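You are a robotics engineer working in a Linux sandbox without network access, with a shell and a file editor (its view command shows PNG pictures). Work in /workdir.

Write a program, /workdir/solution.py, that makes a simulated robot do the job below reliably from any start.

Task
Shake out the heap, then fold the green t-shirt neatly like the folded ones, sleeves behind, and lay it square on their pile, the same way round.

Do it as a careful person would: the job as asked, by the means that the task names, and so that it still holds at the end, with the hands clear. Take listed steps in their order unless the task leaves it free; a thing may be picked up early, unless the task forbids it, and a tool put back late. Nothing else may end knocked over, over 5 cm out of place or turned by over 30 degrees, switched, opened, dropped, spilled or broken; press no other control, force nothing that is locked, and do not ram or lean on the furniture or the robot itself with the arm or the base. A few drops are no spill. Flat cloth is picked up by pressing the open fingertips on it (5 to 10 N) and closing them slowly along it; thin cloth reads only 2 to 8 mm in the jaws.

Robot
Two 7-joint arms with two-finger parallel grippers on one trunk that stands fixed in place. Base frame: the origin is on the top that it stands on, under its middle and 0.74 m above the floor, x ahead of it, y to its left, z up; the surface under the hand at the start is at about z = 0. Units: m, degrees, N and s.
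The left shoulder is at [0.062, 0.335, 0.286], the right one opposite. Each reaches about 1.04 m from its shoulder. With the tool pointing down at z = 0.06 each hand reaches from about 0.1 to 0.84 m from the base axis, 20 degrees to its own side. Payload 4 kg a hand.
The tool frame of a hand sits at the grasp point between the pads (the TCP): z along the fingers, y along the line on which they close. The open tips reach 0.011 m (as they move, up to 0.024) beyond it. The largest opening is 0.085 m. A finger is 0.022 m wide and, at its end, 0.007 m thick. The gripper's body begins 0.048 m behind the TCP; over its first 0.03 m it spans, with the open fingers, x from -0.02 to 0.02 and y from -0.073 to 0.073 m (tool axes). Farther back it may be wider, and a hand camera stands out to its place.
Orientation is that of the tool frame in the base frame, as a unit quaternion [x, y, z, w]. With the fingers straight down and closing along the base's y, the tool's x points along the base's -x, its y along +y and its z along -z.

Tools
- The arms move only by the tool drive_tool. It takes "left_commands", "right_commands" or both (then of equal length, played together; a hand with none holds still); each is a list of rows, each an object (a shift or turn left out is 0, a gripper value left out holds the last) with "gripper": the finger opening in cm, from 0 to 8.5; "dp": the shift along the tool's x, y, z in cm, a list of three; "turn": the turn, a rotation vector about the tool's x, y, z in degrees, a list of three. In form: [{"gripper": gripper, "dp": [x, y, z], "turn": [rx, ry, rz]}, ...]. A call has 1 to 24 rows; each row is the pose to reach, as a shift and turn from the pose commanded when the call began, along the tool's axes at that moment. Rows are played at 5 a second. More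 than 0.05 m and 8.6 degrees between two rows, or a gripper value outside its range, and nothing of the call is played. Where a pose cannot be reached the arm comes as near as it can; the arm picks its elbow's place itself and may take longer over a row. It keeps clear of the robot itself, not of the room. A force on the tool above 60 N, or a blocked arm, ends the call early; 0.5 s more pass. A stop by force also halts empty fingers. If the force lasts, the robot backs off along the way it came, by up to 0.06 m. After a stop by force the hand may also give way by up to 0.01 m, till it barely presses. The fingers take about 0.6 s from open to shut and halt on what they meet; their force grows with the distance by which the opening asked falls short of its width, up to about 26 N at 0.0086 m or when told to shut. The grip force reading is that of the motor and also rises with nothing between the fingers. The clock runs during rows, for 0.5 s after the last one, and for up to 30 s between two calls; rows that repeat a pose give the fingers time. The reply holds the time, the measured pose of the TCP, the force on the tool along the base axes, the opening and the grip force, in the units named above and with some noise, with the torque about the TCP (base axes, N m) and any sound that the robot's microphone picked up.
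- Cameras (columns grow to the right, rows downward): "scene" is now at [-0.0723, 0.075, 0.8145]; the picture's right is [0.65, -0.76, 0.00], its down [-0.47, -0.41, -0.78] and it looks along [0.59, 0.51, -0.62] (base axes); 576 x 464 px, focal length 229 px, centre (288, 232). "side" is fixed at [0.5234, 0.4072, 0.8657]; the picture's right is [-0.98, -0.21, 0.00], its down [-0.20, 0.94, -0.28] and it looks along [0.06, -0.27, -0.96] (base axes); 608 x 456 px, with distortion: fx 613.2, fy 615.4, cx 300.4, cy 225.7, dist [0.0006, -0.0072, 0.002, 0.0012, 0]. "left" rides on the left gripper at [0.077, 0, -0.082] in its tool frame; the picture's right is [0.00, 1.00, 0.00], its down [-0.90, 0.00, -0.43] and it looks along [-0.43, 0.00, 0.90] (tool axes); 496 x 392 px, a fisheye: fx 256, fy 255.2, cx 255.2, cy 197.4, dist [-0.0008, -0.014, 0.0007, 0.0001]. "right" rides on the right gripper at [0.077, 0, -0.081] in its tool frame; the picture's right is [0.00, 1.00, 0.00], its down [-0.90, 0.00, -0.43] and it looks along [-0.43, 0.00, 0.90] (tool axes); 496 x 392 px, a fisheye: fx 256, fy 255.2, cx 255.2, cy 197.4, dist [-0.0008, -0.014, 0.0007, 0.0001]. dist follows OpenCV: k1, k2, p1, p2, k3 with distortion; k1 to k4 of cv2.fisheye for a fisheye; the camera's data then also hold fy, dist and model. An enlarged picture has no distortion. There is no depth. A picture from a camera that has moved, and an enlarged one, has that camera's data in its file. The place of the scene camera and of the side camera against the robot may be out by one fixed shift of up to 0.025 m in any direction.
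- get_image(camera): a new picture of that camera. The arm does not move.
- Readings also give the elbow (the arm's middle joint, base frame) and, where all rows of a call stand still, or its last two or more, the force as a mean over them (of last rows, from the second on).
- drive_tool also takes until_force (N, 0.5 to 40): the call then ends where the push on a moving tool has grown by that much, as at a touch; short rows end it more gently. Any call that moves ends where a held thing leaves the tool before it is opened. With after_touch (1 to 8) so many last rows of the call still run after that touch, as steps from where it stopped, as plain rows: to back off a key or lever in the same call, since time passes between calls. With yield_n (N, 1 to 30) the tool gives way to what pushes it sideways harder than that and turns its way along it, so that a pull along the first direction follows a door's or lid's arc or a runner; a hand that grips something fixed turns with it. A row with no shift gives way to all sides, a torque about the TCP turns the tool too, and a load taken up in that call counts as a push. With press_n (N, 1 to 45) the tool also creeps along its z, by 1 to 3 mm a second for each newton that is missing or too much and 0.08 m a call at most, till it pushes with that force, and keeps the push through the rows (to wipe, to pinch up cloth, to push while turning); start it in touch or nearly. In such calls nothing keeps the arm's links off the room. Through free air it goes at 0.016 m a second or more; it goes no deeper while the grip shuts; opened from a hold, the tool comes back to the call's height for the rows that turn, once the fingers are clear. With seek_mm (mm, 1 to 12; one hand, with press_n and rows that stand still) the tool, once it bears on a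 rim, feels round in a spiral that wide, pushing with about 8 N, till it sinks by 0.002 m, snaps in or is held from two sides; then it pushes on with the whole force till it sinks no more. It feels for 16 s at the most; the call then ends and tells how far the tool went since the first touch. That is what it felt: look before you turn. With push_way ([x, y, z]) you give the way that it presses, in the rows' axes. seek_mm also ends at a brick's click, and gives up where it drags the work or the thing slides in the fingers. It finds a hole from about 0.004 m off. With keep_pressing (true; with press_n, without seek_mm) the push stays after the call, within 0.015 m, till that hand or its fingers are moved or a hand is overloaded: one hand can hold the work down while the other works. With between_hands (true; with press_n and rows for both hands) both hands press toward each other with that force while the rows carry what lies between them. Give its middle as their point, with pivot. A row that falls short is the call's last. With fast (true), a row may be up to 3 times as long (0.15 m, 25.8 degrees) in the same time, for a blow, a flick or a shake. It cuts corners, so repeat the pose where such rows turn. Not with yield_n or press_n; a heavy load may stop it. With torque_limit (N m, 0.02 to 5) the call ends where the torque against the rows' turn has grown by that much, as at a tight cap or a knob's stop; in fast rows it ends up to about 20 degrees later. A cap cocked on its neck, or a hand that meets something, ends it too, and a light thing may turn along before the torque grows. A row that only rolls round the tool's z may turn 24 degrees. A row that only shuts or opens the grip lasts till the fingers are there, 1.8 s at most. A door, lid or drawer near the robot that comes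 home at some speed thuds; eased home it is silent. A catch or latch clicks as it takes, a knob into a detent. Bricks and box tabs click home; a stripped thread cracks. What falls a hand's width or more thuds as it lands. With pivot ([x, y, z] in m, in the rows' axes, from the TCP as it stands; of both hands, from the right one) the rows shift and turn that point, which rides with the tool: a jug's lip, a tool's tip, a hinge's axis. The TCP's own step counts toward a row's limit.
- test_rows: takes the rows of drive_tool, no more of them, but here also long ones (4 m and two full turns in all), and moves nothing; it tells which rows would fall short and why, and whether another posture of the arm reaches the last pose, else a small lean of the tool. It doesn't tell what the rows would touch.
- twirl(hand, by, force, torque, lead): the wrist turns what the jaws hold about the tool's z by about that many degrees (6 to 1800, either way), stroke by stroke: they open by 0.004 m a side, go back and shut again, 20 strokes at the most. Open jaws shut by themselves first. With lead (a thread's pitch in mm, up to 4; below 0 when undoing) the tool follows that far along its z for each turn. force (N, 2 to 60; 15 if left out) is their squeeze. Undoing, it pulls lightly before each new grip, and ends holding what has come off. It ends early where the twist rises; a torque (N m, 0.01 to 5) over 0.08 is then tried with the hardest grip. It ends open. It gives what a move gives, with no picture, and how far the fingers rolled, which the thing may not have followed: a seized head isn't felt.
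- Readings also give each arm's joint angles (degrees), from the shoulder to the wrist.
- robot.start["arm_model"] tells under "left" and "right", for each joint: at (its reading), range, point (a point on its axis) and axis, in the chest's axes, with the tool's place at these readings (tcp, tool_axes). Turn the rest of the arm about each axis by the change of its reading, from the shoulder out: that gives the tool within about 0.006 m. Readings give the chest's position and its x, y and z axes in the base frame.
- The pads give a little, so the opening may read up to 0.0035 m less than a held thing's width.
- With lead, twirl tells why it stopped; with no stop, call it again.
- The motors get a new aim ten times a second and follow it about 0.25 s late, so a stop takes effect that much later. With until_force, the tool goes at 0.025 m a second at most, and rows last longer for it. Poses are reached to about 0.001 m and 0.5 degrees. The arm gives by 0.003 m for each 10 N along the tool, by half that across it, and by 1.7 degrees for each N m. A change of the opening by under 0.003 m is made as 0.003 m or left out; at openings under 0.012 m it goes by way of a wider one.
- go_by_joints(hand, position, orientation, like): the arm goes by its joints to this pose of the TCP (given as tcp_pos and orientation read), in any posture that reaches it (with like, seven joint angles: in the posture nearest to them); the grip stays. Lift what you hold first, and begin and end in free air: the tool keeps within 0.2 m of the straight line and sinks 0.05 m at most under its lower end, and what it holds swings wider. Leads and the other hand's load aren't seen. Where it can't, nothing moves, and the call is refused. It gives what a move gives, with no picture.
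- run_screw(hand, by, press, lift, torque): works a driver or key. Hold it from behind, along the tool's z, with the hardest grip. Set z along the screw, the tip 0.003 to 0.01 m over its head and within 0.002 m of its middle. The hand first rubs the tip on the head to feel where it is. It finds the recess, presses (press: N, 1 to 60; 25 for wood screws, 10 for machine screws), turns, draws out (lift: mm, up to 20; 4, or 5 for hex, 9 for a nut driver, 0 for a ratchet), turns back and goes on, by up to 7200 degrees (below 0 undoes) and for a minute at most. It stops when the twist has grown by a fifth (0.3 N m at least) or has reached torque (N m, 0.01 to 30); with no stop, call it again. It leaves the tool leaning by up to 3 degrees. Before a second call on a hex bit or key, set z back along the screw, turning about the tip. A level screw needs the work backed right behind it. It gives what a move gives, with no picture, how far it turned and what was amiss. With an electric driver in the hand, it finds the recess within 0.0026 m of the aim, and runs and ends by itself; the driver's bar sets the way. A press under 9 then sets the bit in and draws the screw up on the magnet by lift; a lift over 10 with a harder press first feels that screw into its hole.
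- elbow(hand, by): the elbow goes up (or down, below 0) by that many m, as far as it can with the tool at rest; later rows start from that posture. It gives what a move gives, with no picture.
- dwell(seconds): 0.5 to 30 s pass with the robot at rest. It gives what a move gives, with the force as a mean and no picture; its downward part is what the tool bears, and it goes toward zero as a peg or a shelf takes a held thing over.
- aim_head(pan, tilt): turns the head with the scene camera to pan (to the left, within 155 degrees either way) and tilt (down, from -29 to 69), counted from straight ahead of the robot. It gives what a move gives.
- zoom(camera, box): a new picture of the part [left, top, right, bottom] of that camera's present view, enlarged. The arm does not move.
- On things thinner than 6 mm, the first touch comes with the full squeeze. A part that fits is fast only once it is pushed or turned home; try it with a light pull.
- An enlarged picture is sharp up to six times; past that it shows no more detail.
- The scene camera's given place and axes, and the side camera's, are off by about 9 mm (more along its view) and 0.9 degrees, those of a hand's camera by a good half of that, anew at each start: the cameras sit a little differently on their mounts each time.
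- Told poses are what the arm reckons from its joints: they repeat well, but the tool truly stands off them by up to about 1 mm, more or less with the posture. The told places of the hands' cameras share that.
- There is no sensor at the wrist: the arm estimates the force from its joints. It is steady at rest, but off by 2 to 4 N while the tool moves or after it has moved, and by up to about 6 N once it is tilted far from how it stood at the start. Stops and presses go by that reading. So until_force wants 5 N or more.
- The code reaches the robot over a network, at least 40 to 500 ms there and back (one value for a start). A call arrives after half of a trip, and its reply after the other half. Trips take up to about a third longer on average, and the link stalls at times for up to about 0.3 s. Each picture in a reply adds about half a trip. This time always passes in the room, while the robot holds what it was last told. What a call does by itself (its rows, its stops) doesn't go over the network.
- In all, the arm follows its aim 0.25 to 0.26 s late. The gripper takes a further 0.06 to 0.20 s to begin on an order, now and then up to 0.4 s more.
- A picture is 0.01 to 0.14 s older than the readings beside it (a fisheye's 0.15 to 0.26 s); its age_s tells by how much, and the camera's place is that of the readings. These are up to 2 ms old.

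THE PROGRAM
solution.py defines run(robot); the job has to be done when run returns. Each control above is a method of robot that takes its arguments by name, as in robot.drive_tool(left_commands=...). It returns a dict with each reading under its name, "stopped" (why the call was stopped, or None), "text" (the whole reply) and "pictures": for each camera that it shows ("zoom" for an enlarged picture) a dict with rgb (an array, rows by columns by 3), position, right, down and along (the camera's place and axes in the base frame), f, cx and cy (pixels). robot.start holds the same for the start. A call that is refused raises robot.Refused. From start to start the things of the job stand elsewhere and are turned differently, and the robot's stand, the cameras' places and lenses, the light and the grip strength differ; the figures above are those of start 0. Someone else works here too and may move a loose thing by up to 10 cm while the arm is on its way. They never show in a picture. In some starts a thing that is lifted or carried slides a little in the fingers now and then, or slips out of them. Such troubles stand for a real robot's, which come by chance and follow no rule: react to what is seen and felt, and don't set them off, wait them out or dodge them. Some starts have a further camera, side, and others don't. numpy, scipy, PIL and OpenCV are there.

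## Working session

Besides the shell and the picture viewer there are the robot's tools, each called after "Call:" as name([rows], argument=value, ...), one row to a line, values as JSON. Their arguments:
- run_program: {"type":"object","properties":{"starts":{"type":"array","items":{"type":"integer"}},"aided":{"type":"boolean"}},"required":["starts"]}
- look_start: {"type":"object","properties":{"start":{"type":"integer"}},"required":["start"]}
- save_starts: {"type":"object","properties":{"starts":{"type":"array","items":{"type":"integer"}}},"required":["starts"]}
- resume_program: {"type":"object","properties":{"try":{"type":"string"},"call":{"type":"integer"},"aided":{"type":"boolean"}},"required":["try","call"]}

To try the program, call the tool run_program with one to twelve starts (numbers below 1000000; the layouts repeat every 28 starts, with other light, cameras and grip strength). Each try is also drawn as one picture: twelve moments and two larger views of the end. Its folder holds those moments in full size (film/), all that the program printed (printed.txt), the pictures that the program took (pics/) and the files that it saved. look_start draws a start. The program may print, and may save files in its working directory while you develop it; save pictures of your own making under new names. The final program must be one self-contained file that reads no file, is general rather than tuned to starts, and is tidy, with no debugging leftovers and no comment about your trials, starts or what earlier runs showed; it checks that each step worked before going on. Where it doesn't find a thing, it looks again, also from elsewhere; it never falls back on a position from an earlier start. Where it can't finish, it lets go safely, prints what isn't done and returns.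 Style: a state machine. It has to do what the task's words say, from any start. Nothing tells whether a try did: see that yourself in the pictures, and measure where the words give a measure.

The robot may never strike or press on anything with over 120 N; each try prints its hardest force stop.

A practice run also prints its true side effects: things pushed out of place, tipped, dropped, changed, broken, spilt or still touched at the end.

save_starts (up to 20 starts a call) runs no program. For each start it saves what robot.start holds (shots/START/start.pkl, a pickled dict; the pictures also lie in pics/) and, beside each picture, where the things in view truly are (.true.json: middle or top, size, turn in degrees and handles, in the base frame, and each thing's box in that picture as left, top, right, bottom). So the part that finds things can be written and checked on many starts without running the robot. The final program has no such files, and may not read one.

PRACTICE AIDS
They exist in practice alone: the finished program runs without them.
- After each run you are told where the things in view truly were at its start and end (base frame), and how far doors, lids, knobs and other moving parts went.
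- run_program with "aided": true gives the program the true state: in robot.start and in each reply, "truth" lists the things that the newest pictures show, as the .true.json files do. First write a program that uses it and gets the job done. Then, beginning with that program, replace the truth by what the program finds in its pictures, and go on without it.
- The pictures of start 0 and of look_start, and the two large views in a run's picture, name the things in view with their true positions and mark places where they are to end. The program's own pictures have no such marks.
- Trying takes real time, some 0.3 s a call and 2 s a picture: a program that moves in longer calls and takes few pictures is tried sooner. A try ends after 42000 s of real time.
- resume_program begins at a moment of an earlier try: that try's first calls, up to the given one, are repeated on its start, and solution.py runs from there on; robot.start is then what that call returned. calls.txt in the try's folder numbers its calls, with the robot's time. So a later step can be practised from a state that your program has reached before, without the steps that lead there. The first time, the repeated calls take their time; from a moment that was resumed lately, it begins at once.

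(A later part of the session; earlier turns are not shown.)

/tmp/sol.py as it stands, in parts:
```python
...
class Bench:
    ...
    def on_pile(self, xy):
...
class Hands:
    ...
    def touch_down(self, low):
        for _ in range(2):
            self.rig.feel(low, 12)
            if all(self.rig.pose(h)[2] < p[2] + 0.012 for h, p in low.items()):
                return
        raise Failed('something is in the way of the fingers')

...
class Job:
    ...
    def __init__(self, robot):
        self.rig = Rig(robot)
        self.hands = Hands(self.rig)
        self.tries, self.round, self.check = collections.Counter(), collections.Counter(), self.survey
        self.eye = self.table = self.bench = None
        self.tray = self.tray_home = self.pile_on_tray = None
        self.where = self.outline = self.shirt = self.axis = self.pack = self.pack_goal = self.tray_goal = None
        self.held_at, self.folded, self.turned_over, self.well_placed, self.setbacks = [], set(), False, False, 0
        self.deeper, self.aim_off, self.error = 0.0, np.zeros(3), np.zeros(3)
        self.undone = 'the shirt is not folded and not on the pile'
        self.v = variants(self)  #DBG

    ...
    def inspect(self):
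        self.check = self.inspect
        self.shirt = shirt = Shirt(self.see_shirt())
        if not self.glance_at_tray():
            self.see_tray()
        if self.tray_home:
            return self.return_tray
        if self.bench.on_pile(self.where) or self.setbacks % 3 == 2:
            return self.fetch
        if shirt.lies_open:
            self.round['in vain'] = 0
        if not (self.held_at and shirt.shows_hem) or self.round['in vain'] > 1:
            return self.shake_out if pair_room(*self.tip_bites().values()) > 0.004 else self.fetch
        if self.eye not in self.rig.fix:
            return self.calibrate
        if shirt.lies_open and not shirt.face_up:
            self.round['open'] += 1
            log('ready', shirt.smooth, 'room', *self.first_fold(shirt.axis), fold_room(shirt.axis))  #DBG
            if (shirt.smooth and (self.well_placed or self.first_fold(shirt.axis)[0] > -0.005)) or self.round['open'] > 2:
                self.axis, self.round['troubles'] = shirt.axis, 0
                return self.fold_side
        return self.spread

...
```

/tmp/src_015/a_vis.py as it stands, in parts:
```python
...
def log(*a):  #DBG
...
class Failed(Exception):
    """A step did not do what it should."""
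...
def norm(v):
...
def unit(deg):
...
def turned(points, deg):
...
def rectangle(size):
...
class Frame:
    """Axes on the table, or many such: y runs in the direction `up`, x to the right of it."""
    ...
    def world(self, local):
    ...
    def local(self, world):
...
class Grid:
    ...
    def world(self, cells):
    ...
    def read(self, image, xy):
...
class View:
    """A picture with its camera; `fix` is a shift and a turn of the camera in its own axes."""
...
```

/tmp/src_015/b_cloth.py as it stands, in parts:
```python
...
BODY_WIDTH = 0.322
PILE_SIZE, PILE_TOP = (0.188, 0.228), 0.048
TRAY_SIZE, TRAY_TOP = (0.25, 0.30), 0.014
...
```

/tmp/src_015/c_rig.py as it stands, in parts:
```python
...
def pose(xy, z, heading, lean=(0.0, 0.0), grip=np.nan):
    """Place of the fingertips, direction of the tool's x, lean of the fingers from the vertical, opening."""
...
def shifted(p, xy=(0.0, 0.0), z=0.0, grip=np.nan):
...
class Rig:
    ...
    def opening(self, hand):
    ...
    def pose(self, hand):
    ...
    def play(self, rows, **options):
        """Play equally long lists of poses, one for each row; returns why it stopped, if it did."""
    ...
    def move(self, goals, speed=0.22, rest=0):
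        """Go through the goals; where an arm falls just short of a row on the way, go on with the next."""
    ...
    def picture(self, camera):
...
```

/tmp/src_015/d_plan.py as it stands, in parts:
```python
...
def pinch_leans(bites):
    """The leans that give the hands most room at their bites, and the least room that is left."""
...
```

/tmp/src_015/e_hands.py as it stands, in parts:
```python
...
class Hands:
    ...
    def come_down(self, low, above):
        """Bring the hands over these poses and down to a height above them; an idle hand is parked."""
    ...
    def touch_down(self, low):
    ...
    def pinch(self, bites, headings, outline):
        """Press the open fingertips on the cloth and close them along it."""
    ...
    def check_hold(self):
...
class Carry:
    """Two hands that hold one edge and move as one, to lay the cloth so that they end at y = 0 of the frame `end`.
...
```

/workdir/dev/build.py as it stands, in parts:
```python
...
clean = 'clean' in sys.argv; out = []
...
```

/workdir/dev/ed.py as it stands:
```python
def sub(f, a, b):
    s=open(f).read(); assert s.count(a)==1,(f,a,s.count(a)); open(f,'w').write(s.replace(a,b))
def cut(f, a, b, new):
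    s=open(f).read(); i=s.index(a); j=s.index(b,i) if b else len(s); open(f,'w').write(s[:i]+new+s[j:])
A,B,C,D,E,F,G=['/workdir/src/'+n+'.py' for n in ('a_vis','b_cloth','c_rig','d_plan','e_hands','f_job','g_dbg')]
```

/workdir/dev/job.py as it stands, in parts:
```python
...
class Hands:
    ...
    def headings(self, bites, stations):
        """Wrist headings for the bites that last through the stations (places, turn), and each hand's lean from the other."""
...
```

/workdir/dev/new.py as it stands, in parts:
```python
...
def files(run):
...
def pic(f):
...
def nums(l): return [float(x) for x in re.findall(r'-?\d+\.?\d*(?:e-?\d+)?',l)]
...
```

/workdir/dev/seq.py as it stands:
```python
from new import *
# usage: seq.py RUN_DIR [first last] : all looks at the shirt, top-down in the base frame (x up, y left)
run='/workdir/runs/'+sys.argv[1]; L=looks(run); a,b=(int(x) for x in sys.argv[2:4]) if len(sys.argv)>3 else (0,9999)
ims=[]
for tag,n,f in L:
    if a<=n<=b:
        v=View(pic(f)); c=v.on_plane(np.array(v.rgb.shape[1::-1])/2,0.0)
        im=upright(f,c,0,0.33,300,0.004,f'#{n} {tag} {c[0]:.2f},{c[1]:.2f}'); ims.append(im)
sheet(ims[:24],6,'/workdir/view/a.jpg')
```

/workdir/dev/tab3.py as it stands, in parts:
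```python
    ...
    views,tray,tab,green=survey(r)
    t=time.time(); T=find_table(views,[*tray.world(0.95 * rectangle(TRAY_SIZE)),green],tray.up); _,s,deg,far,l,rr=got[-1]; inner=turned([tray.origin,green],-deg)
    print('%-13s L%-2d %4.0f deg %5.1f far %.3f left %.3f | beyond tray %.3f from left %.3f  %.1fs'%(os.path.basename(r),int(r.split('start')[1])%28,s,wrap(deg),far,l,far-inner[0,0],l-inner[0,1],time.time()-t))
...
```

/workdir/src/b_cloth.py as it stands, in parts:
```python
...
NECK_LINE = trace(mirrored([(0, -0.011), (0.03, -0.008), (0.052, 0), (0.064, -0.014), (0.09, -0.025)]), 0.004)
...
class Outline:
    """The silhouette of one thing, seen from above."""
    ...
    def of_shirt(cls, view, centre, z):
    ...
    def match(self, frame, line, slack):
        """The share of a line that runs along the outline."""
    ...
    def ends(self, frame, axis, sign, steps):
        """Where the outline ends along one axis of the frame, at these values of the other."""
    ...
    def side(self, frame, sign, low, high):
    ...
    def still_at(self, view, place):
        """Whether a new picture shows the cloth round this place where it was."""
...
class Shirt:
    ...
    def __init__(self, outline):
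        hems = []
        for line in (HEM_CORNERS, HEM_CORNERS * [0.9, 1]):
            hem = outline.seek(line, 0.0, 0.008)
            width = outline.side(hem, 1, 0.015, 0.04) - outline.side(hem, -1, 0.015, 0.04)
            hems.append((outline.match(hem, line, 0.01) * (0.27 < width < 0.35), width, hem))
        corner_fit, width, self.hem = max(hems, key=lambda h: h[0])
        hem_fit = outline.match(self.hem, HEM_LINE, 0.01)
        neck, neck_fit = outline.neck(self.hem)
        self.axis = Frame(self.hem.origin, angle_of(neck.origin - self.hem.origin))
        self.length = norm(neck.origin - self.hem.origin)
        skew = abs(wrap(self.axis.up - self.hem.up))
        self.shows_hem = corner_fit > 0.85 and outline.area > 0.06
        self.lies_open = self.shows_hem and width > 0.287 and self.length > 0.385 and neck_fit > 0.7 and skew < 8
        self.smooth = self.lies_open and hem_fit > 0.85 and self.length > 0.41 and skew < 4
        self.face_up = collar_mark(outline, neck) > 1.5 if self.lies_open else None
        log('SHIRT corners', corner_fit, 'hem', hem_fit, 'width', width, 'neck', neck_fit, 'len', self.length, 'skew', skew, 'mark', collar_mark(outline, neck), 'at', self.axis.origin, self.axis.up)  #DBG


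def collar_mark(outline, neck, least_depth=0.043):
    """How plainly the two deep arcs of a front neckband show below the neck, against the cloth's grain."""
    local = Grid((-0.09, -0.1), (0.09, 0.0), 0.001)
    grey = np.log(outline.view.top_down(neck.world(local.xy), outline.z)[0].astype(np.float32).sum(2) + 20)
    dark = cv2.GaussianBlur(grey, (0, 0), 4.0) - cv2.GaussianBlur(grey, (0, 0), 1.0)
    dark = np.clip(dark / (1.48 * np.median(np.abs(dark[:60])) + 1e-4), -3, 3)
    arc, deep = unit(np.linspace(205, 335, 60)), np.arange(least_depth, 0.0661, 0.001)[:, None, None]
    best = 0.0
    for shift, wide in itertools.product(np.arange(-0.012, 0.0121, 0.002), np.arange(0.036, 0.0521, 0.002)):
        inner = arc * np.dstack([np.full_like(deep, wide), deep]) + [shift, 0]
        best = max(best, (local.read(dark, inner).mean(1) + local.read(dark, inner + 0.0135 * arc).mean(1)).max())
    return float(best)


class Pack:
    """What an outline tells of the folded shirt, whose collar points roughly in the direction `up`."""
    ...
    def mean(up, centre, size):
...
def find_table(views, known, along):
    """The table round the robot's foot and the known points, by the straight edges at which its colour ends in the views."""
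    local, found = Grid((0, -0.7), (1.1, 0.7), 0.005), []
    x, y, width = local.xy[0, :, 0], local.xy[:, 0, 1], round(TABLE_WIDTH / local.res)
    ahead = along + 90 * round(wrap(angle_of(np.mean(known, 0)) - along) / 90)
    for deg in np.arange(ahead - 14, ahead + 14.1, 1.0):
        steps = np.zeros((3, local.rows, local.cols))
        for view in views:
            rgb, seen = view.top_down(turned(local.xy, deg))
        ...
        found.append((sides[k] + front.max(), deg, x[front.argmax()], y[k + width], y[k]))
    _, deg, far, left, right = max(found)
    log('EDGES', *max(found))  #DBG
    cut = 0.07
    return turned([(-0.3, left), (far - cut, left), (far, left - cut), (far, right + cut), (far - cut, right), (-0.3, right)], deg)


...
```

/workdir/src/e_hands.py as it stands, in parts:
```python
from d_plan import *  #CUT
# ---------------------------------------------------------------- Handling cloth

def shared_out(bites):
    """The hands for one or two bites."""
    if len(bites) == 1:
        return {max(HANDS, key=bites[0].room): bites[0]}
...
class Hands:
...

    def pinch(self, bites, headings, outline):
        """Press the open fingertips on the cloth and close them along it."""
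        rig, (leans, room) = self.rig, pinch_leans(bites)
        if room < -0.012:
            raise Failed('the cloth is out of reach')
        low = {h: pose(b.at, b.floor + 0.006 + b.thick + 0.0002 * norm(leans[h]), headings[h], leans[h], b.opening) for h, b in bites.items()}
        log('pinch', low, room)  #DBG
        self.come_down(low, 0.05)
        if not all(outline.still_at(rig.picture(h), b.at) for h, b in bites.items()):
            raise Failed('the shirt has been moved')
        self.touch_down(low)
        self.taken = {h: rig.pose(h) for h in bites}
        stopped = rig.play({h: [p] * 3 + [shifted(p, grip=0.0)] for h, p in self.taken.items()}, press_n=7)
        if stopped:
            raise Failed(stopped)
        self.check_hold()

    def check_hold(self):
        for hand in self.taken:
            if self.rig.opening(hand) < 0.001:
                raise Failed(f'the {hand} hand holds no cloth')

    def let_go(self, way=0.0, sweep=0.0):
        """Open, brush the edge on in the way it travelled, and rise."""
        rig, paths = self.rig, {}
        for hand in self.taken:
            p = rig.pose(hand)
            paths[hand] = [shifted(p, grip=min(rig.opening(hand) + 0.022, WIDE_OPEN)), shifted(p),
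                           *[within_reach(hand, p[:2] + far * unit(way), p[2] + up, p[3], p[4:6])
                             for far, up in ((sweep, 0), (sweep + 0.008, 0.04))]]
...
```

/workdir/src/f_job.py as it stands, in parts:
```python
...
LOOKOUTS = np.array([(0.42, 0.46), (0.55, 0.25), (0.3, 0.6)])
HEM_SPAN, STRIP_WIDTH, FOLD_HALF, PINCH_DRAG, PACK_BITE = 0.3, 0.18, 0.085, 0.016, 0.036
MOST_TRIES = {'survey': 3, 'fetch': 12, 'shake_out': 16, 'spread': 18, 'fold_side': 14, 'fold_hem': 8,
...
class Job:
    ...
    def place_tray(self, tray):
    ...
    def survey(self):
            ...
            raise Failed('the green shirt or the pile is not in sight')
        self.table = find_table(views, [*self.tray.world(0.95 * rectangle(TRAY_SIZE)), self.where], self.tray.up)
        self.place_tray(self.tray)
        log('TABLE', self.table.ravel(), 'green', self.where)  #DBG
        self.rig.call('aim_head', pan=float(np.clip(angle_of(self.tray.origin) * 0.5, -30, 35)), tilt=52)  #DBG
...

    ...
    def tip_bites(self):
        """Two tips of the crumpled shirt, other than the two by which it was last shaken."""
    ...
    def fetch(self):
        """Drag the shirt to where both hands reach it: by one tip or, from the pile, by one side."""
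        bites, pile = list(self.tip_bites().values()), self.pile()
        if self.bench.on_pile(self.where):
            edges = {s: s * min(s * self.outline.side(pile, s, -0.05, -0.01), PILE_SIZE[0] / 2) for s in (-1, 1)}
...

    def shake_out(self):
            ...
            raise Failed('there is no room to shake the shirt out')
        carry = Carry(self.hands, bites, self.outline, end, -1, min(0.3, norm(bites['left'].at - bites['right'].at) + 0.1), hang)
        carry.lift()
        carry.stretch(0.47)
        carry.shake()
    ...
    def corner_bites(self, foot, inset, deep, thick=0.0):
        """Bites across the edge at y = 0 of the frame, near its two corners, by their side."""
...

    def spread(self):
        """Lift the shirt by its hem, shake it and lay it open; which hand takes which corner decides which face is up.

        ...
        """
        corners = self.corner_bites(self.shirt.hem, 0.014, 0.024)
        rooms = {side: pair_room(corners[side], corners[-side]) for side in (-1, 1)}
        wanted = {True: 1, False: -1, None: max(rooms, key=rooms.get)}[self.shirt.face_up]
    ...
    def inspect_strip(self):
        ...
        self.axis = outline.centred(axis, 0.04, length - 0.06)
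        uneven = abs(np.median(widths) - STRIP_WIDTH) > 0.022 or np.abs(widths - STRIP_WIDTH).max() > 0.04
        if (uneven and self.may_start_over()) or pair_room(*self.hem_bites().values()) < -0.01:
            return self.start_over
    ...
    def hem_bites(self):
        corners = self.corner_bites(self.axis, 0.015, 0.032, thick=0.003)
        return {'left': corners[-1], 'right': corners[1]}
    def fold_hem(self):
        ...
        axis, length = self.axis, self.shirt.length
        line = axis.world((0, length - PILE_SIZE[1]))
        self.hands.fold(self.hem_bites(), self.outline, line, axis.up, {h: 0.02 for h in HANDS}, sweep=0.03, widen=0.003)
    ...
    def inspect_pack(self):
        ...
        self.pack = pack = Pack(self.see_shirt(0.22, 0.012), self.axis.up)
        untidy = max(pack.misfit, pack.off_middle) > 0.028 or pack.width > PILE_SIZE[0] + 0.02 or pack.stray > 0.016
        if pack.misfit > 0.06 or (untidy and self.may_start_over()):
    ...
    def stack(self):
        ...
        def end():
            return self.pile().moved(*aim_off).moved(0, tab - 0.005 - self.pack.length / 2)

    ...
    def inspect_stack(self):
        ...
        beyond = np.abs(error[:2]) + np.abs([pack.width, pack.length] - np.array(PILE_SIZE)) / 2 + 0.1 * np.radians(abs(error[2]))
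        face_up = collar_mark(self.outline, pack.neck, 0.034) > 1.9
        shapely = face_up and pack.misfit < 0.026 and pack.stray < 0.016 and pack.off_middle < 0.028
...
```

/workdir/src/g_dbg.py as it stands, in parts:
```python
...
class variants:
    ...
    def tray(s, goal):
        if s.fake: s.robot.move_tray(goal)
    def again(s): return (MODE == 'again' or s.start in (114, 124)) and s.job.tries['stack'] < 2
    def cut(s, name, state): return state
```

```bash
cd /workdir && python3 - <<'EOF'
import sys; sys.path.insert(0,'dev')
from ed import *
sub(B,"unit(np.linspace(205, 335, 60))","unit(np.linspace(198, 342, 60))")
sub(B,"best = max(best, (local.read(dark, inner).mean(1) + local.read(dark, inner + 0.0135 * arc).mean(1)).max())",
      "best = max(best, np.minimum(*[local.read(dark, line).mean(1) for line in (inner, inner + 0.0135 * arc)]).max())")
sub(B,"collar_mark(outline, neck) > 1.5 if","collar_mark(outline, neck) > 0.57 if")
sub(B,"How plainly the two deep arcs of a front neckband show below the neck, against the cloth's grain.","How plainly both deep arcs of a front neckband show below the neck, against the cloth's grain.")
EOF
cat > dev/mark4.py <<'EOF'
from new import *
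import b_cloth; b_cloth.log=lambda *a: None
A,Bk=[],[]
for run in sorted(glob.glob('/workdir/runs/01[4-9]_*')):
    F=files(run); txt=open(run+'/debug.txt').read().split('\n')
    for k,l in enumerate(txt):
        m=re.match(r'LOOK (inspect_stack|inspect_pack) call (\d+)',l)
        if m and txt[k+1].startswith('PACK'):
            p=nums(txt[k+1]); fr=Frame(p[:2],p[2]); n=int(m.group(2)); st=m.group(1)=='inspect_stack'
            if st: n=max(x for x in F if x<=n)
            o=Outline.of_shirt(View(pic(F[n])),fr.world((0,0.11)),0.06 if st else 0.012); pk=Pack(o,fr.up)
            (A if st else Bk).append((round(collar_mark(o,pk.neck,0.034),2),round(pk.neck_fit,2) if hasattr(pk,'neck_fit') else round(o.match(pk.neck,NECK_LINE,0.005),2),run.split('start')[1]))
print(sorted(A)); print(sorted(Bk)[::-1][:16]); print(sorted(b[1] for b in Bk))
EOF
python3 dev/mark4.py
```

```text
[(0.96, 0.91, '124'), (0.98, 0.91, '119'), (1.0, 0.73, '91'), (1.05, 0.96, '85'), (1.07, 0.93, '121'), (1.08, 0.9, '114'), (1.12, 0.88, '124'), (1.15, 0.92, '114'), (1.17, 0.9, '130'), (1.28, 0.93, '102'), (1.29, 0.96, '118'), (1.3, 0.93, '133'), (1.33, 0.92, '107'), (1.34, 0.91, '108'), (1.34, 0.94, '105'), (1.38, 0.94, '94'), (1.42, 0.88, '104'), (1.42, 0.92, '84'), (1.47, 0.96, '115'), (1.66, 0.89, '128'), (1.7, 0.93, '125'), (1.83, 0.92, '111')]
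[(0.84, 0.95, '128'), (0.79, 0.97, '111'), (0.77, 0.96, '111'), (0.68, 0.92, '114'), (0.68, 0.9, '85'), (0.67, 0.93, '114'), (0.66, 0.9, '85'), (0.64, 0.89, '119'), (0.62, 0.92, '114'), (0.6, 0.9, '119'), (0.57, 0.97, '133'), (0.54, 0.9, '107'), (0.51, 0.93, '94'), (0.51, 0.9, '107'), (0.5, 0.88, '121'), (0.5, 0.88, '104')]
[0.74, 0.79, 0.79, 0.86, 0.87, 0.87, 0.87, 0.87, 0.88, 0.88, 0.88, 0.88, 0.89, 0.89, 0.9, 0.9, 0.9, 0.9, 0.9, 0.9, 0.91, 0.91, 0.91, 0.91, 0.91, 0.92, 0.92, 0.92, 0.92, 0.92, 0.92, 0.92, 0.92, 0.92, 0.93, 0.93, 0.93, 0.93, 0.93, 0.93, 0.93, 0.93, 0.94, 0.94, 0.94, 0.94, 0.95, 0.95, 0.95, 0.95, 0.95, 0.95, 0.95, 0.96, 0.96, 0.96, 0.96, 0.96, 0.96, 0.97, 0.97, 0.97, 0.97, 0.98]
```

```bash
cd /workdir && grep -B16 'FAILED shake_out an arm' runs/015_start124/debug.txt | cut -c1-170; grep -h SHORT runs/015_*/debug.txt; grep -c refused runs/015_*/debug.txt; python3 dev/seq.py 015_start124 175 320
```

```text
  #216 drive_tool real 6 clock 580.7  {'fast': False}
        l 3 [0.4002, 0.1987, 0.0804] F [-2.1, -1.0, -0.3] w 0.051 0.1 [8, 29, -17, 119, 15, 33, -11]
        r 3 [0.2601, 0.0785, 0.0814] F [0.0, -0.2, 0.0] w 0.051 0.0 [64, 34, 5, 107, -13, 35, -124]
  #217 get_image real 3 clock None  
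still 0.0 1.0
  #218 get_image real 3 clock None  
still 0.0 1.0
  #219 drive_tool real 64 clock 583.7 stopped in row 6 (left hand): the force on the tool changed by as much as was asked; the commanded pose now lies on the row's line, 
        l 6 [0.4007, 0.1972, 0.0407] F [-2.5, -1.6, 6.2] w 0.052 1.5 [10, 34, -14, 121, 17, 25, -12]
        r 6 [0.261, 0.0793, 0.0352] F [1.1, 0.8, 1.1] w 0.051 0.6 [63, 39, 4, 108, -15, 28, -122]
  #220 drive_tool real 104 clock 586.0  {'press_n': 7}
        l 4 [0.3995, 0.1972, 0.0388] F [-0.8, -2.1, 5.7] w 0.003 32.9 [11, 34, -13, 121, 18, 24, -13]
        r 4 [0.2622, 0.0808, 0.0295] F [2.4, 0.6, 6.9] w 0.002 33.3 [63, 40, 4, 109, -15, 27, -122]
  #221 drive_tool real 154 clock 591.4  {'fast': False}
        l 24 [0.6275, -0.0737, 0.4194] F [-17.4, -26.0, 0.6] w 0.002 33.3 [24, 41, -21, 32, 6, 83, -31]
        r 24 [0.508, -0.288, 0.4217] F [15.6, 26.0, -0.6] w 0.002 32.7 [30, 18, 45, 68, -20, 95, -43]
FAILED shake_out an arm fell short 
runs/015_start114/debug.txt:0
runs/015_start115/debug.txt:0
runs/015_start117/debug.txt:0
runs/015_start118/debug.txt:0
runs/015_start119/debug.txt:0
runs/015_start121/debug.txt:0
runs/015_start124/debug.txt:0
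runs/015_start125/debug.txt:0
runs/015_start128/debug.txt:0
runs/015_start130/debug.txt:0
runs/015_start133/debug.txt:1
runs/015_start134/debug.txt:0
```

View /workdir/view/a.jpg

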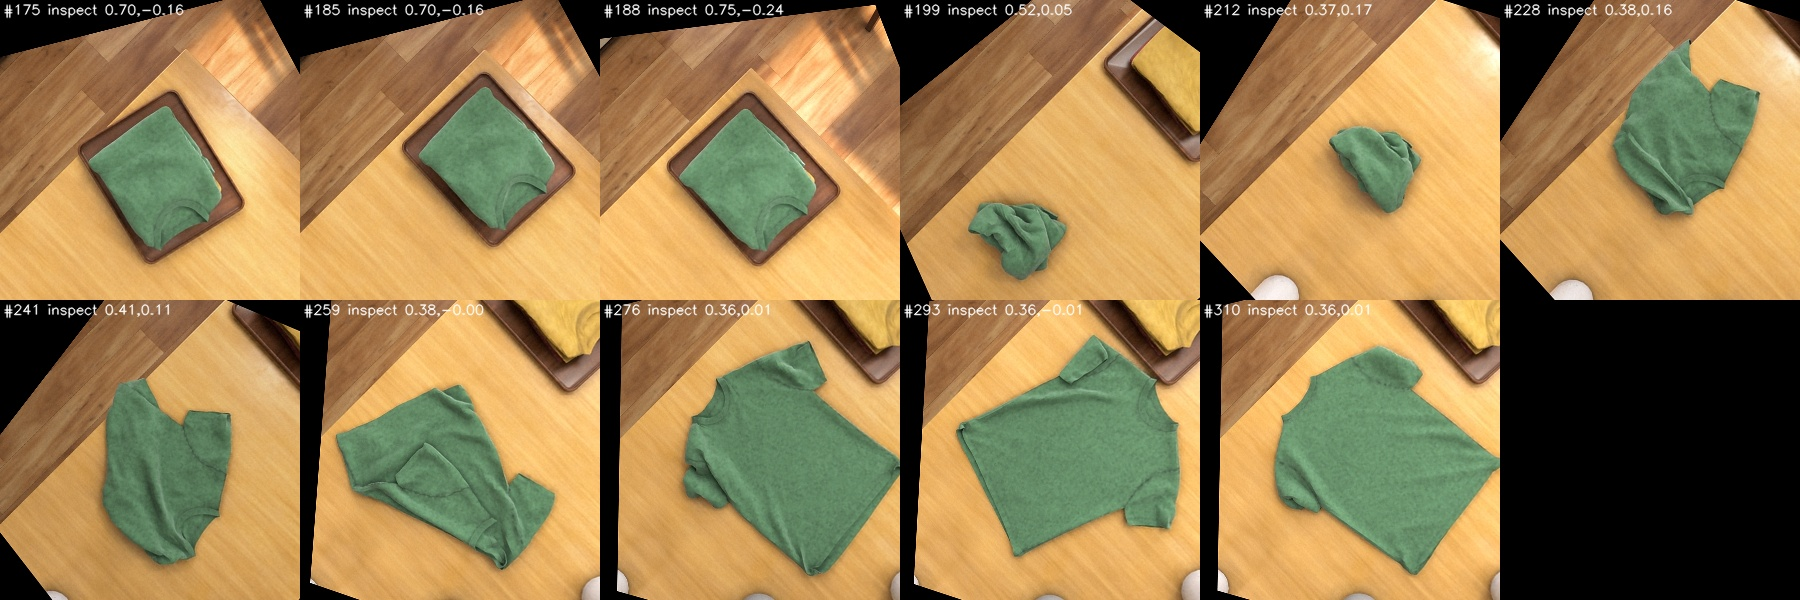

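```bash
cd /workdir && python3 - <<'EOF'
import sys; sys.path.insert(0,'dev')
from ed import *
# table: score, looked at again if faint
sub(B,'''    """The table round the robot's foot and the known points, by the straight edges at which its colour ends in the views."""''',
      '''    """How plainly the straight edges of the table show round the robot's foot and the known points, and its outline."""''')
sub(B,'''    _, deg, far, left, right = max(found)
    log('EDGES', *max(found))  #DBG
    cut = 0.07
    return turned([(-0.3, left), (far - cut, left), (far, left - cut), (far, right + cut), (far - cut, right), (-0.3, right)], deg)
''','''    (score, deg, far, left, right), cut = max(found), 0.07
    log('EDGES', *max(found))  #DBG
    return score, turned([(-0.3, left), (far - cut, left), (far, left - cut), (far, right + cut), (far - cut, right), (-0.3, right)], deg)
''')
sub(F,'''        self.table = find_table(views, [*self.tray.world(0.95 * rectangle(TRAY_SIZE)), self.where], self.tray.up)
        self.place_tray(self.tray)
''','''        score, table = find_table(views, [*self.tray.world(0.95 * rectangle(TRAY_SIZE)), self.where], self.tray.up)
        if score < 150:
            raise Failed('the edges of the table are not in sight')
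        self.table = table
        self.place_tray(self.tray)
''')
sub('dev/tab3.py',"T=find_table(views,[*tray.world(0.95 * rectangle(TRAY_SIZE)),green],tray.up)","T=find_table(views,[*tray.world(0.95 * rectangle(TRAY_SIZE)),green],tray.up)[1]")
# sleeves
sub(B,'''        self.smooth = self.lies_open and hem_fit > 0.85 and self.length > 0.41 and skew < 4
''','''        sleeves = min(side * outline.ends(self.axis, 0, side, self.length - np.arange(0.04, 0.2, 0.005)).max() if side > 0 else
                      -outline.ends(self.axis, 0, side, self.length - np.arange(0.04, 0.2, 0.005)).min() for side in (-1, 1))
        self.smooth = self.lies_open and hem_fit > 0.85 and self.length > 0.41 and skew < 4 and sleeves > BODY_WIDTH / 2 + 0.011
''')
sub(B,'''        sleeves = min(side * outline.ends(self.axis, 0, side, self.length - np.arange(0.04, 0.2, 0.005)).max() if side > 0 else
                      -outline.ends(self.axis, 0, side, self.length - np.arange(0.04, 0.2, 0.005)).min() for side in (-1, 1))
''','''        chest = self.length - np.arange(0.04, 0.2, 0.005)
        sleeves = min((side * outline.ends(self.axis, 0, side, chest)).max() for side in (-1, 1))
''')
sub(B,"'skew', skew, 'mark'","'skew', skew, 'sleeves', sleeves, 'mark'")
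sub(F,"collar_mark(self.outline, pack.neck, 0.034) > 1.9","collar_mark(self.outline, pack.neck, 0.034) > 0.7")
# pinch
cut(E,'    def pinch(self','    def check_hold','''    def pinch(self, bites, headings, outline):
        """Take the cloth at the bites; a hand that comes up empty tries once more, opened wider."""
        rig, (leans, room) = self.rig, pinch_leans(bites)
        if room < -0.012:
            raise Failed('the cloth is out of reach')
        low = {h: pose(b.at, b.floor + 0.004 + b.thick + 0.0002 * norm(leans[h]), headings[h], leans[h], b.opening) for h, b in bites.items()}
        log('pinch', low, room)  #DBG
        self.come_down(low, 0.05)
        if not all(outline.still_at(rig.picture(h), b.at) for h, b in bites.items()):
            raise Failed('the shirt has been moved')
        self.press_and_close(low, 7)
        empty = {h: shifted(p, grip=p[6] + 0.012) for h, p in low.items() if rig.opening(h) < HOLDS}
        if empty:
            log('AGAIN', *empty)  #DBG
            rig.move({h: [shifted(p, z=0.015), shifted(p, z=0.015, grip=p[6])] for h, p in empty.items()}, 0.1)
            self.press_and_close(empty, 9)
        self.check_hold()

    def press_and_close(self, low, force):
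        """Press the open fingertips on the cloth, allowing for the offset in the force reading, and close them along it."""
        rig = self.rig
        self.touch_down(low)
        self.taken.update({h: rig.pose(h) for h in low})
        offset = np.clip(max(rig.last[h + '_force'][2] for h in low), 0, 3)
        stopped = rig.play({h: [self.taken[h]] * 6 + [shifted(self.taken[h], grip=0.0)] for h in low}, press_n=float(force + offset))
        if stopped:
            raise Failed(stopped)

''')
sub(E,"if self.rig.opening(hand) < 0.001:","if self.rig.opening(hand) < HOLDS:")
sub(E,"# ---------------------------------------------------------------- Handling cloth\n","# ---------------------------------------------------------------- Handling cloth\n\nHOLDS = 0.0008\n\n")
sub(F,"corners = self.corner_bites(self.axis, 0.015, 0.032, thick=0.003)","corners = self.corner_bites(self.axis, 0.018, 0.032, thick=0.003)")
# shorter pack
sub(F,"line = axis.world((0, length - PILE_SIZE[1]))","line = axis.world((0, length - PILE_SIZE[1] + PACK_GROWTH))")
sub(F,"HEM_SPAN, STRIP_WIDTH, FOLD_HALF, PINCH_DRAG, PACK_BITE = 0.3, 0.18, 0.085, 0.016, 0.036","HEM_SPAN, STRIP_WIDTH, FOLD_HALF, PINCH_DRAG, PACK_BITE, PACK_GROWTH = 0.3, 0.18, 0.085, 0.016, 0.036, 0.01")
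sub(F,"tab - 0.005 - self.pack.length / 2","tab - 0.008 - self.pack.length / 2")
sub(F,'''        uneven = abs(np.median(widths) - STRIP_WIDTH) > 0.022 or np.abs(widths - STRIP_WIDTH).max() > 0.04
''','''        off_middle = abs(self.axis.local(axis.world((0, length)))[0])
        log('NECK off', off_middle)  #DBG
        uneven = abs(np.median(widths) - STRIP_WIDTH) > 0.022 or np.abs(widths - STRIP_WIDTH).max() > 0.04 or off_middle > 0.022
''')
sub(F,"untidy = max(pack.misfit, pack.off_middle) > 0.028 or pack.width > PILE_SIZE[0] + 0.02 or pack.stray > 0.016","untidy = pack.misfit > 0.032 or max(pack.width - PILE_SIZE[0], pack.length - PILE_SIZE[1], pack.stray) > 0.018")
# lift no wider than the cloth allows
sub(F,'''        carry = Carry(self.hands, bites, self.outline, end, -1, min(0.3, norm(bites['left'].at - bites['right'].at) + 0.1), hang)
''','''        span = min(0.3, norm(bites['left'].at - bites['right'].at) + (0.0 if self.held_at else 0.1))
        carry = Carry(self.hands, bites, self.outline, end, -1, span, hang)
''')
# fetch by the hem where that is what the hands can't reach
sub(F,'''        """Drag the shirt to where both hands reach it: by one tip or, from the pile, by one side."""
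        bites, pile = list(self.tip_bites().values()), self.pile()
''','''        """Drag the shirt to where both hands reach it: by a corner of its hem, by a tip or, from the pile, by one side."""
        bites, pile = list((self.spreading_bites() if self.shirt.shows_hem else self.tip_bites()).values()), self.pile()
''')
sub(F,'''    def spread(self):
''','''    def spreading_bites(self):
        return self.corner_bites(self.shirt.hem, 0.014, 0.024)

    def spread(self):
''')
sub(F,"        corners = self.corner_bites(self.shirt.hem, 0.014, 0.024)\n        rooms","        corners = self.spreading_bites()\n        rooms")
EOF
grep -n "side_tips\|shows_hem" src/f_job.py; sed -n 1,200p dev/dry3.py | head -150; cat dev/dryall.sh
```

```text
193:        if not (self.held_at and shirt.shows_hem) or self.round['in vain'] > 1:
213:        bites, pile = list((self.spreading_bites() if self.shirt.shows_hem else self.tip_bites()).values()), self.pile()
292:    def side_tips(self, axis, side):
302:        (corner, tip), across, bites = self.side_tips(axis, side), axis.up + 90 * side, []
313:        options, tips = [], {side: self.side_tips(axis, side) for side in (-1, 1)}
"""Kinematic dry run of a built program on a layout, with drawn pictures."""
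import sys; sys.path.insert(0,'/workdir/dev')
import os, time, pickle, glob, json, traceback, importlib.util, numpy as np, cv2
from fake import Fake
spec = importlib.util.spec_from_file_location('S', '/tmp/sol.py'); S = importlib.util.module_from_spec(spec); spec.loader.exec_module(S)
globals().update({k: v for k, v in vars(S).items() if not k.startswith('__')})
LAY = pickle.load(open('/workdir/dev/layouts.pkl', 'rb'))
class Fake3(Fake):
    def __init__(s, i):
        super().__init__(i % 28); s.i = i; L = LAY[i % 28]; s.st['stopped'] = None
        th = {t['name']: t for t in s.st['truth']}; c, up = L['tray'][1], L['tray'][2]
        if 'folded yellow t-shirt' in th: up = th['folded yellow t-shirt']['yaw'] + 90; c = th['folded yellow t-shirt']['centre'][:2]
        elif abs(wrap(up + 90)) > 90: up += 180
        s.pile = s.home = Frame(c, up); s.table = L['table']; s.trays = []
        g = th.get('green t-shirt', {'own_corners': [[*L['green'], 0]] * 2 + [[*(L['green'] + d), 0] for d in ([0.1, 0], [-0.1, 0])]})
        A, B = np.array(g['own_corners'])[2:, :2]; d = np.linalg.norm(A - B)
        s.cloth = Frame(A, angle_of(B - A)).world(mirrored([(0, -0.02), (0.08, d / 2), (0, d + 0.02)]))
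        s.mount = {}
        for h in ('left', 'right'):
            v = View(s.start['pictures'][h]); T = Rot.from_quat(s.start[h + '_orientation']).as_matrix()
            s.mount[h] = (T.T @ (v.at - s.start[h + '_tcp_pos']), T.T @ v.axes, v.pic)
        s.err = np.array([0.003, -0.004, 0.004, 0.005, -0.006, 0.004]); s.trace = []; s.face_up = True; s.open = False
        S.peek = lambda *a: None
        S.collar_mark=lambda view,neck,*_: 2.2 if s.face_up else 0.9
    def expect(s, poly, up, flip, open):
        s.cloth = poly; s.trace.append(poly)
        if up is not None: s.face_up = not up
        if flip: s.face_up = not s.face_up
    def move_tray(s, goal):
        if np.linalg.norm(s.cloth.mean(0) - s.pile.origin) < 0.08: s.cloth = goal.world(s.pile.local(s.cloth))
        s.pile = Frame(goal.origin, goal.up); s.trays.append(s.pile)
    def go_by_joints(s, hand, position, orientation, like):
        json.dumps([position, orientation, like]); s.st['clock'] = round(s.st['clock'] + 4, 1)
        if abs(like[6]) > 170: print('!!! J7', hand, like)
        w = np.array(position) - 0.309 * Rot.from_quat(orientation).apply([0, 0, 1]) - [0.06, 0.33 if hand == 'left' else -0.33, 0.286]
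        if not 0.245 < np.linalg.norm(w) < 0.733: print('!!! REACH joints', hand, position)
        return super().go_by_joints(hand, position, orientation, like)
    def drive_tool(s, **k):
        out = super().drive_tool(**k)
        if len(s.way) == 2:
            lean = lambda z: np.degrees(np.arccos(min(-z[2], 1))) * unit(angle_of(z))
            r = min((float(hands_apart(a[:2], b[:2], lean(za), lean(zb))), a.round(2).tolist(), b.round(2).tolist()) for (a, za), (b, zb) in zip(s.way['left'], s.way['right']))
            if r[0] < 0.0: S.log('!!! APART %.3f' % r[0], r[1], r[2], [l for l in open('debug.txt') if l.startswith('STATE')][-1].strip())
        return out
    def cam(s, camera):
        if camera == 'scene': return View(s.start['pictures']['scene'])
        o, ax, pic = s.mount[camera]; T = Rot.from_quat(s.st[camera + '_orientation']).as_matrix(); r, d, a = (T @ ax).T
        return View({**pic, 'position': s.st[camera + '_tcp_pos'] + T @ o, 'right': r, 'down': d, 'along': a})
    def paint(s, pic, shape):
        pic = {**pic, 'rgb': np.zeros((*shape, 3), np.uint8) + np.uint8([140, 95, 60])}; true = View(pic, s.err)
        uv = np.stack(np.meshgrid(np.arange(shape[1]), np.arange(shape[0])), -1); on = np.linalg.norm(s.cloth.mean(0) - s.pile.origin) < 0.08
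        G = Grid((-0.4, -1.1), (1.2, 1.1), 0.001); d = true.rays(uv) @ true.axes.T
        for poly, h, col in ((s.table, 0, (220, 170, 90)), (s.pile.world(rectangle(TRAY_SIZE)), 0.012, (90, 55, 40)), (s.pile.world(PILE_LINE), 0.04, (215, 170, 55)), (s.cloth, 0.004 + 0.056 * on, (80, 135, 90))) if 1 else ():
            xy = true.at[:2] + d[..., :2] * (h - true.at[2]) / np.minimum(d[..., 2:], -1e-6)
            m = np.zeros((2201, 1601), np.uint8); cv2.fillPoly(m, [np.rint((poly - [-0.4, -1.1]) * 16000).astype(np.int32)], 1, shift=4)
            c = np.clip(np.rint((xy - [-0.4, -1.1]) * 1000), 0, [1600, 2200]).astype(int); pic['rgb'][m[c[..., 1], c[..., 0]] > 0] = col
        return pic
    def get_image(s, camera):
        v = s.cam(camera); return {'text': '', 'pictures': {camera: s.paint(v.pic, v.rgb.shape[:2])}}
    def zoom(s, camera, box):
        v = s.cam(camera); l, t, rr, b = box; assert rr > l + 5 and b > t + 5, box
        rays = v.rays(np.array([[(l + rr) / 2, (t + b) / 2], [l, (t + b) / 2], [rr, (t + b) / 2]])) @ v.axes.T
        a = rays[0]; r = np.cross(v.axes[:, 1], a); r /= np.linalg.norm(r); d = np.cross(a, r)
        return {'text': '', 'pictures': {'zoom': s.paint({'position': v.at, 'right': r, 'down': d, 'along': a, 'f': 248 / np.tan(np.arccos(rays[1] @ rays[2]) / 2), 'cx': 248, 'cy': 248}, (496, 496))}}
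def draw(f):
    im = np.full((270, 270, 3), 255, np.uint8)
    px = lambda p: np.rint(np.stack([135 - (np.atleast_2d(p)[:, 1] - 0.1) * 190, 230 - np.atleast_2d(p)[:, 0] * 190], -1)).astype(np.int32)
    cv2.fillPoly(im, [px(f.table)], (150, 210, 240)); cv2.fillPoly(im, [px(f.home.world(rectangle(TRAY_SIZE)))], (40, 60, 110))
    for q in ((0, 0), (0.06, 0.33), (0.06, -0.33)): cv2.circle(im, tuple(map(int, px(q)[0])), 9, (0, 0, 0), -1)
    for k, p in enumerate(f.trace): cv2.polylines(im, [px(p)], True, [(255, 0, 0), (0, 150, 0), (0, 0, 255), (200, 0, 200)][k % 4])
    for t in f.trays[:1]: cv2.polylines(im, [px(t.world(rectangle(TRAY_SIZE)))], True, (0, 0, 0), 2)
    cv2.putText(im, str(f.i), (5, 25), 0, 0.7, (0, 0, 0), 2); return im
if __name__ == '__main__':
    for i in map(int, sys.argv[2:]):
        os.makedirs(f'/tmp/dry/{i}', exist_ok=True); os.chdir(f'/tmp/dry/{i}'); os.system('rm -f debug.txt log.jsonl')
        f = Fake3(i); t = time.time(); print('== start', i, flush=True)
        try: S.run(f)
        except Exception: traceback.print_exc()
        print('cpu %.1f' % (time.time() - t), ('!!! REACH', len(f.bad), max(f.bad, key=lambda b: abs(b[2] - 0.489))) if f.bad else '', flush=True); os.system(f"grep -E '{sys.argv[1]}' debug.txt | cut -c1-150"); cv2.imwrite('plan.png', draw(f))
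#!/bin/bash
# usage: dryall.sh PATTERN starts...
cd /workdir; P="$1"; shift; A=(); B=(); k=0
for s in "$@"; do if (( k++ % 2 )); then B+=($s); else A+=($s); fi; done
export OMP_NUM_THREADS=1 OPENBLAS_NUM_THREADS=1
python3 dev/dry3.py "$P" "${A[@]}" > /tmp/dryA.txt 2>&1 &
python3 dev/dry3.py "$P" "${B[@]}" > /tmp/dryB.txt 2>&1; wait
cat /tmp/dryA.txt /tmp/dryB.txt
python3 - "$@" <<'PY'
import sys, cv2, numpy as np
ims=[cv2.imread(f'/tmp/dry/{s}/plan.png') for s in sys.argv[1:]]
while len(ims)%7: ims.append(ims[0]*0)
cv2.imwrite('/workdir/view/dry.png', np.vstack([np.hstack(ims[k:k+7]) for k in range(0,len(ims),7)]))
PY
```

```bash
cd /workdir && python3 - <<'EOF'
import sys; sys.path.insert(0,'dev')
from ed import *
sub(F,'''        if self.bench.on_pile(self.where) or self.setbacks % 3 == 2:
            return self.fetch
        if shirt.lies_open:
            self.round['in vain'] = 0
        if not (self.held_at and shirt.shows_hem) or self.round['in vain'] > 1:
''','''        if shirt.lies_open:
            self.round['in vain'] = 0
        self.by_hem = bool(self.held_at) and shirt.shows_hem and self.round['in vain'] < 2
        if self.bench.on_pile(self.where) or self.setbacks % 3 == 2:
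            return self.fetch
        if not self.by_hem:
''')
sub(F,"if self.shirt.shows_hem else self.tip_bites()","if self.by_hem else self.tip_bites()")
sub(F,"        self.held_at, self.folded, self.turned_over, self.well_placed, self.setbacks = [], set(), False, False, 0\n",
      "        self.held_at, self.folded, self.setbacks = [], set(), 0\n        self.by_hem = self.well_placed = self.turned_over = False\n")
sub(E,"< p[2] + 0.012 for h, p in low.items()","< p[2] + 0.014 for h, p in low.items()")
sub('dev/dry3.py',"2.2 if s.face_up else 0.9","1.1 if s.face_up else 0.4")
sub(G," or s.start in (114, 124)","")
EOF
python3 dev/build.py /tmp/sol.py && time dev/dryall.sh 'FAILED|!!!|EDGES|NECK' 22 5 7 16 12 2
```

```text
1716 lines
== start 22
The shirt lies folded on the pile.
clock 324.3 {'survey': 1, 'shake_out': 1, 'spread': 1, 'fold_side': 2, 'fold_hem': 1, 'draw_pack': 1, 'fetch_tray': 1, 'stack': 1, 'return_tray': 1}
cpu 43.2 
EDGES 820.039 405.0 0.665 0.435 -0.365
NECK off 0.0
== start 7
The shirt lies folded on the pile.
clock 283.9 {'survey': 1, 'shake_out': 1, 'spread': 1, 'fold_side': 2, 'fold_hem': 1, 'fetch_tray': 1, 'stack': 1, 'return_tray': 1}
cpu 33.2 
EDGES 693.86 362.2 0.675 0.365 -0.435
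NECK off 0.0
== start 12
The shirt lies folded on the pile.
clock 385.3 {'survey': 1, 'fetch': 1, 'shake_out': 1, 'spread': 3, 'fold_side': 2, 'fold_hem': 1, 'fetch_tray': 1, 'stack': 1, 'return_tray': 1}
cpu 57.5 
EDGES 797.263 316.0 0.83 0.475 -0.325
!!! APART -0.032 [0.13, 0.08, 0.02] [0.4, 0.2, 0.02] STATE spread 178.9
NECK off 0.0
== start 5
The shirt lies folded on the pile.
clock 350.3 {'survey': 1, 'fetch': 1, 'shake_out': 1, 'spread': 1, 'fold_side': 2, 'fold_hem': 1, 'draw_pack': 1, 'fetch_tray': 1, 'stack': 1, 'return_tray': 1}
cpu 50.5 
EDGES 732.422 403.2 0.79 0.4 -0.4
NECK off 0.0
== start 16
The shirt lies folded on the pile.
clock 312.5 {'survey': 1, 'shake_out': 1, 'spread': 1, 'fold_side': 2, 'fold_hem': 1, 'draw_pack': 1, 'fetch_tray': 1, 'stack': 1, 'return_tray': 1}
cpu 38.5 
EDGES 961.003 317.2 0.715 0.455 -0.345
NECK off 0.0
== start 2
The shirt lies folded on the pile.
clock 340.2 {'survey': 1, 'shake_out': 1, 'spread': 1, 'fold_side': 2, 'fold_hem': 1, 'draw_pack': 1, 'fetch_tray': 1, 'stack': 1, 'return_tray': 1}
cpu 44.5 
EDGES 844.577 405.0 0.765 0.38 -0.42
NECK off 0.0
real	2m15.128s
user	3m42.110s
sys	0m8.183s
```

```bash
cd /workdir && python3 dev/build.py clean /tmp/clean.py && python3 - <<'EOF'
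import ast,re,collections
s=open('/tmp/clean.py').read(); t=ast.parse(s)
words=collections.Counter(re.findall(r'\w+',s))
for n in ast.walk(t):
    if isinstance(n,(ast.FunctionDef,ast.ClassDef)) and words[n.name]<2 and not n.name.startswith('__'): print('unused def',n.name)
    if isinstance(n,ast.Name) and isinstance(n.ctx,ast.Store) and words[n.id]<2: print('unused name',n.id,n.lineno)
    if isinstance(n,ast.Attribute) and isinstance(n.ctx,ast.Store) and words[n.attr]<2: print('unused attr',n.attr,n.lineno)
    if isinstance(n,(ast.Import,ast.ImportFrom)):
        for a in n.names:
            if words[(a.asname or a.name)]<2: print('unused import',a.name)
    if isinstance(n,ast.FunctionDef):
        st={x.id for x in ast.walk(n) if isinstance(x,ast.Name) and isinstance(x.ctx,ast.Store)}|{a.arg for a in n.args.args}; ld={x.id for x in ast.walk(n) if isinstance(x,ast.Name) and isinstance(x.ctx,ast.Load)}
        for k in st-ld-{'_','self','cls'}: print('unused local',n.name,k)
print([w for w in ('log','DBG','json','os','time','re') if re.search(rf'(?<![\w.]){w}[.(]',s)], max(map(len,s.split('\n'))), sum(len(l)>130 for l in s.split('\n')))
EOF
python3 dev/build.py && rm -rf /tmp/src_016 && cp -r src /tmp/src_016
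```

```text
1644 lines
[] 145 13
1716 lines
```

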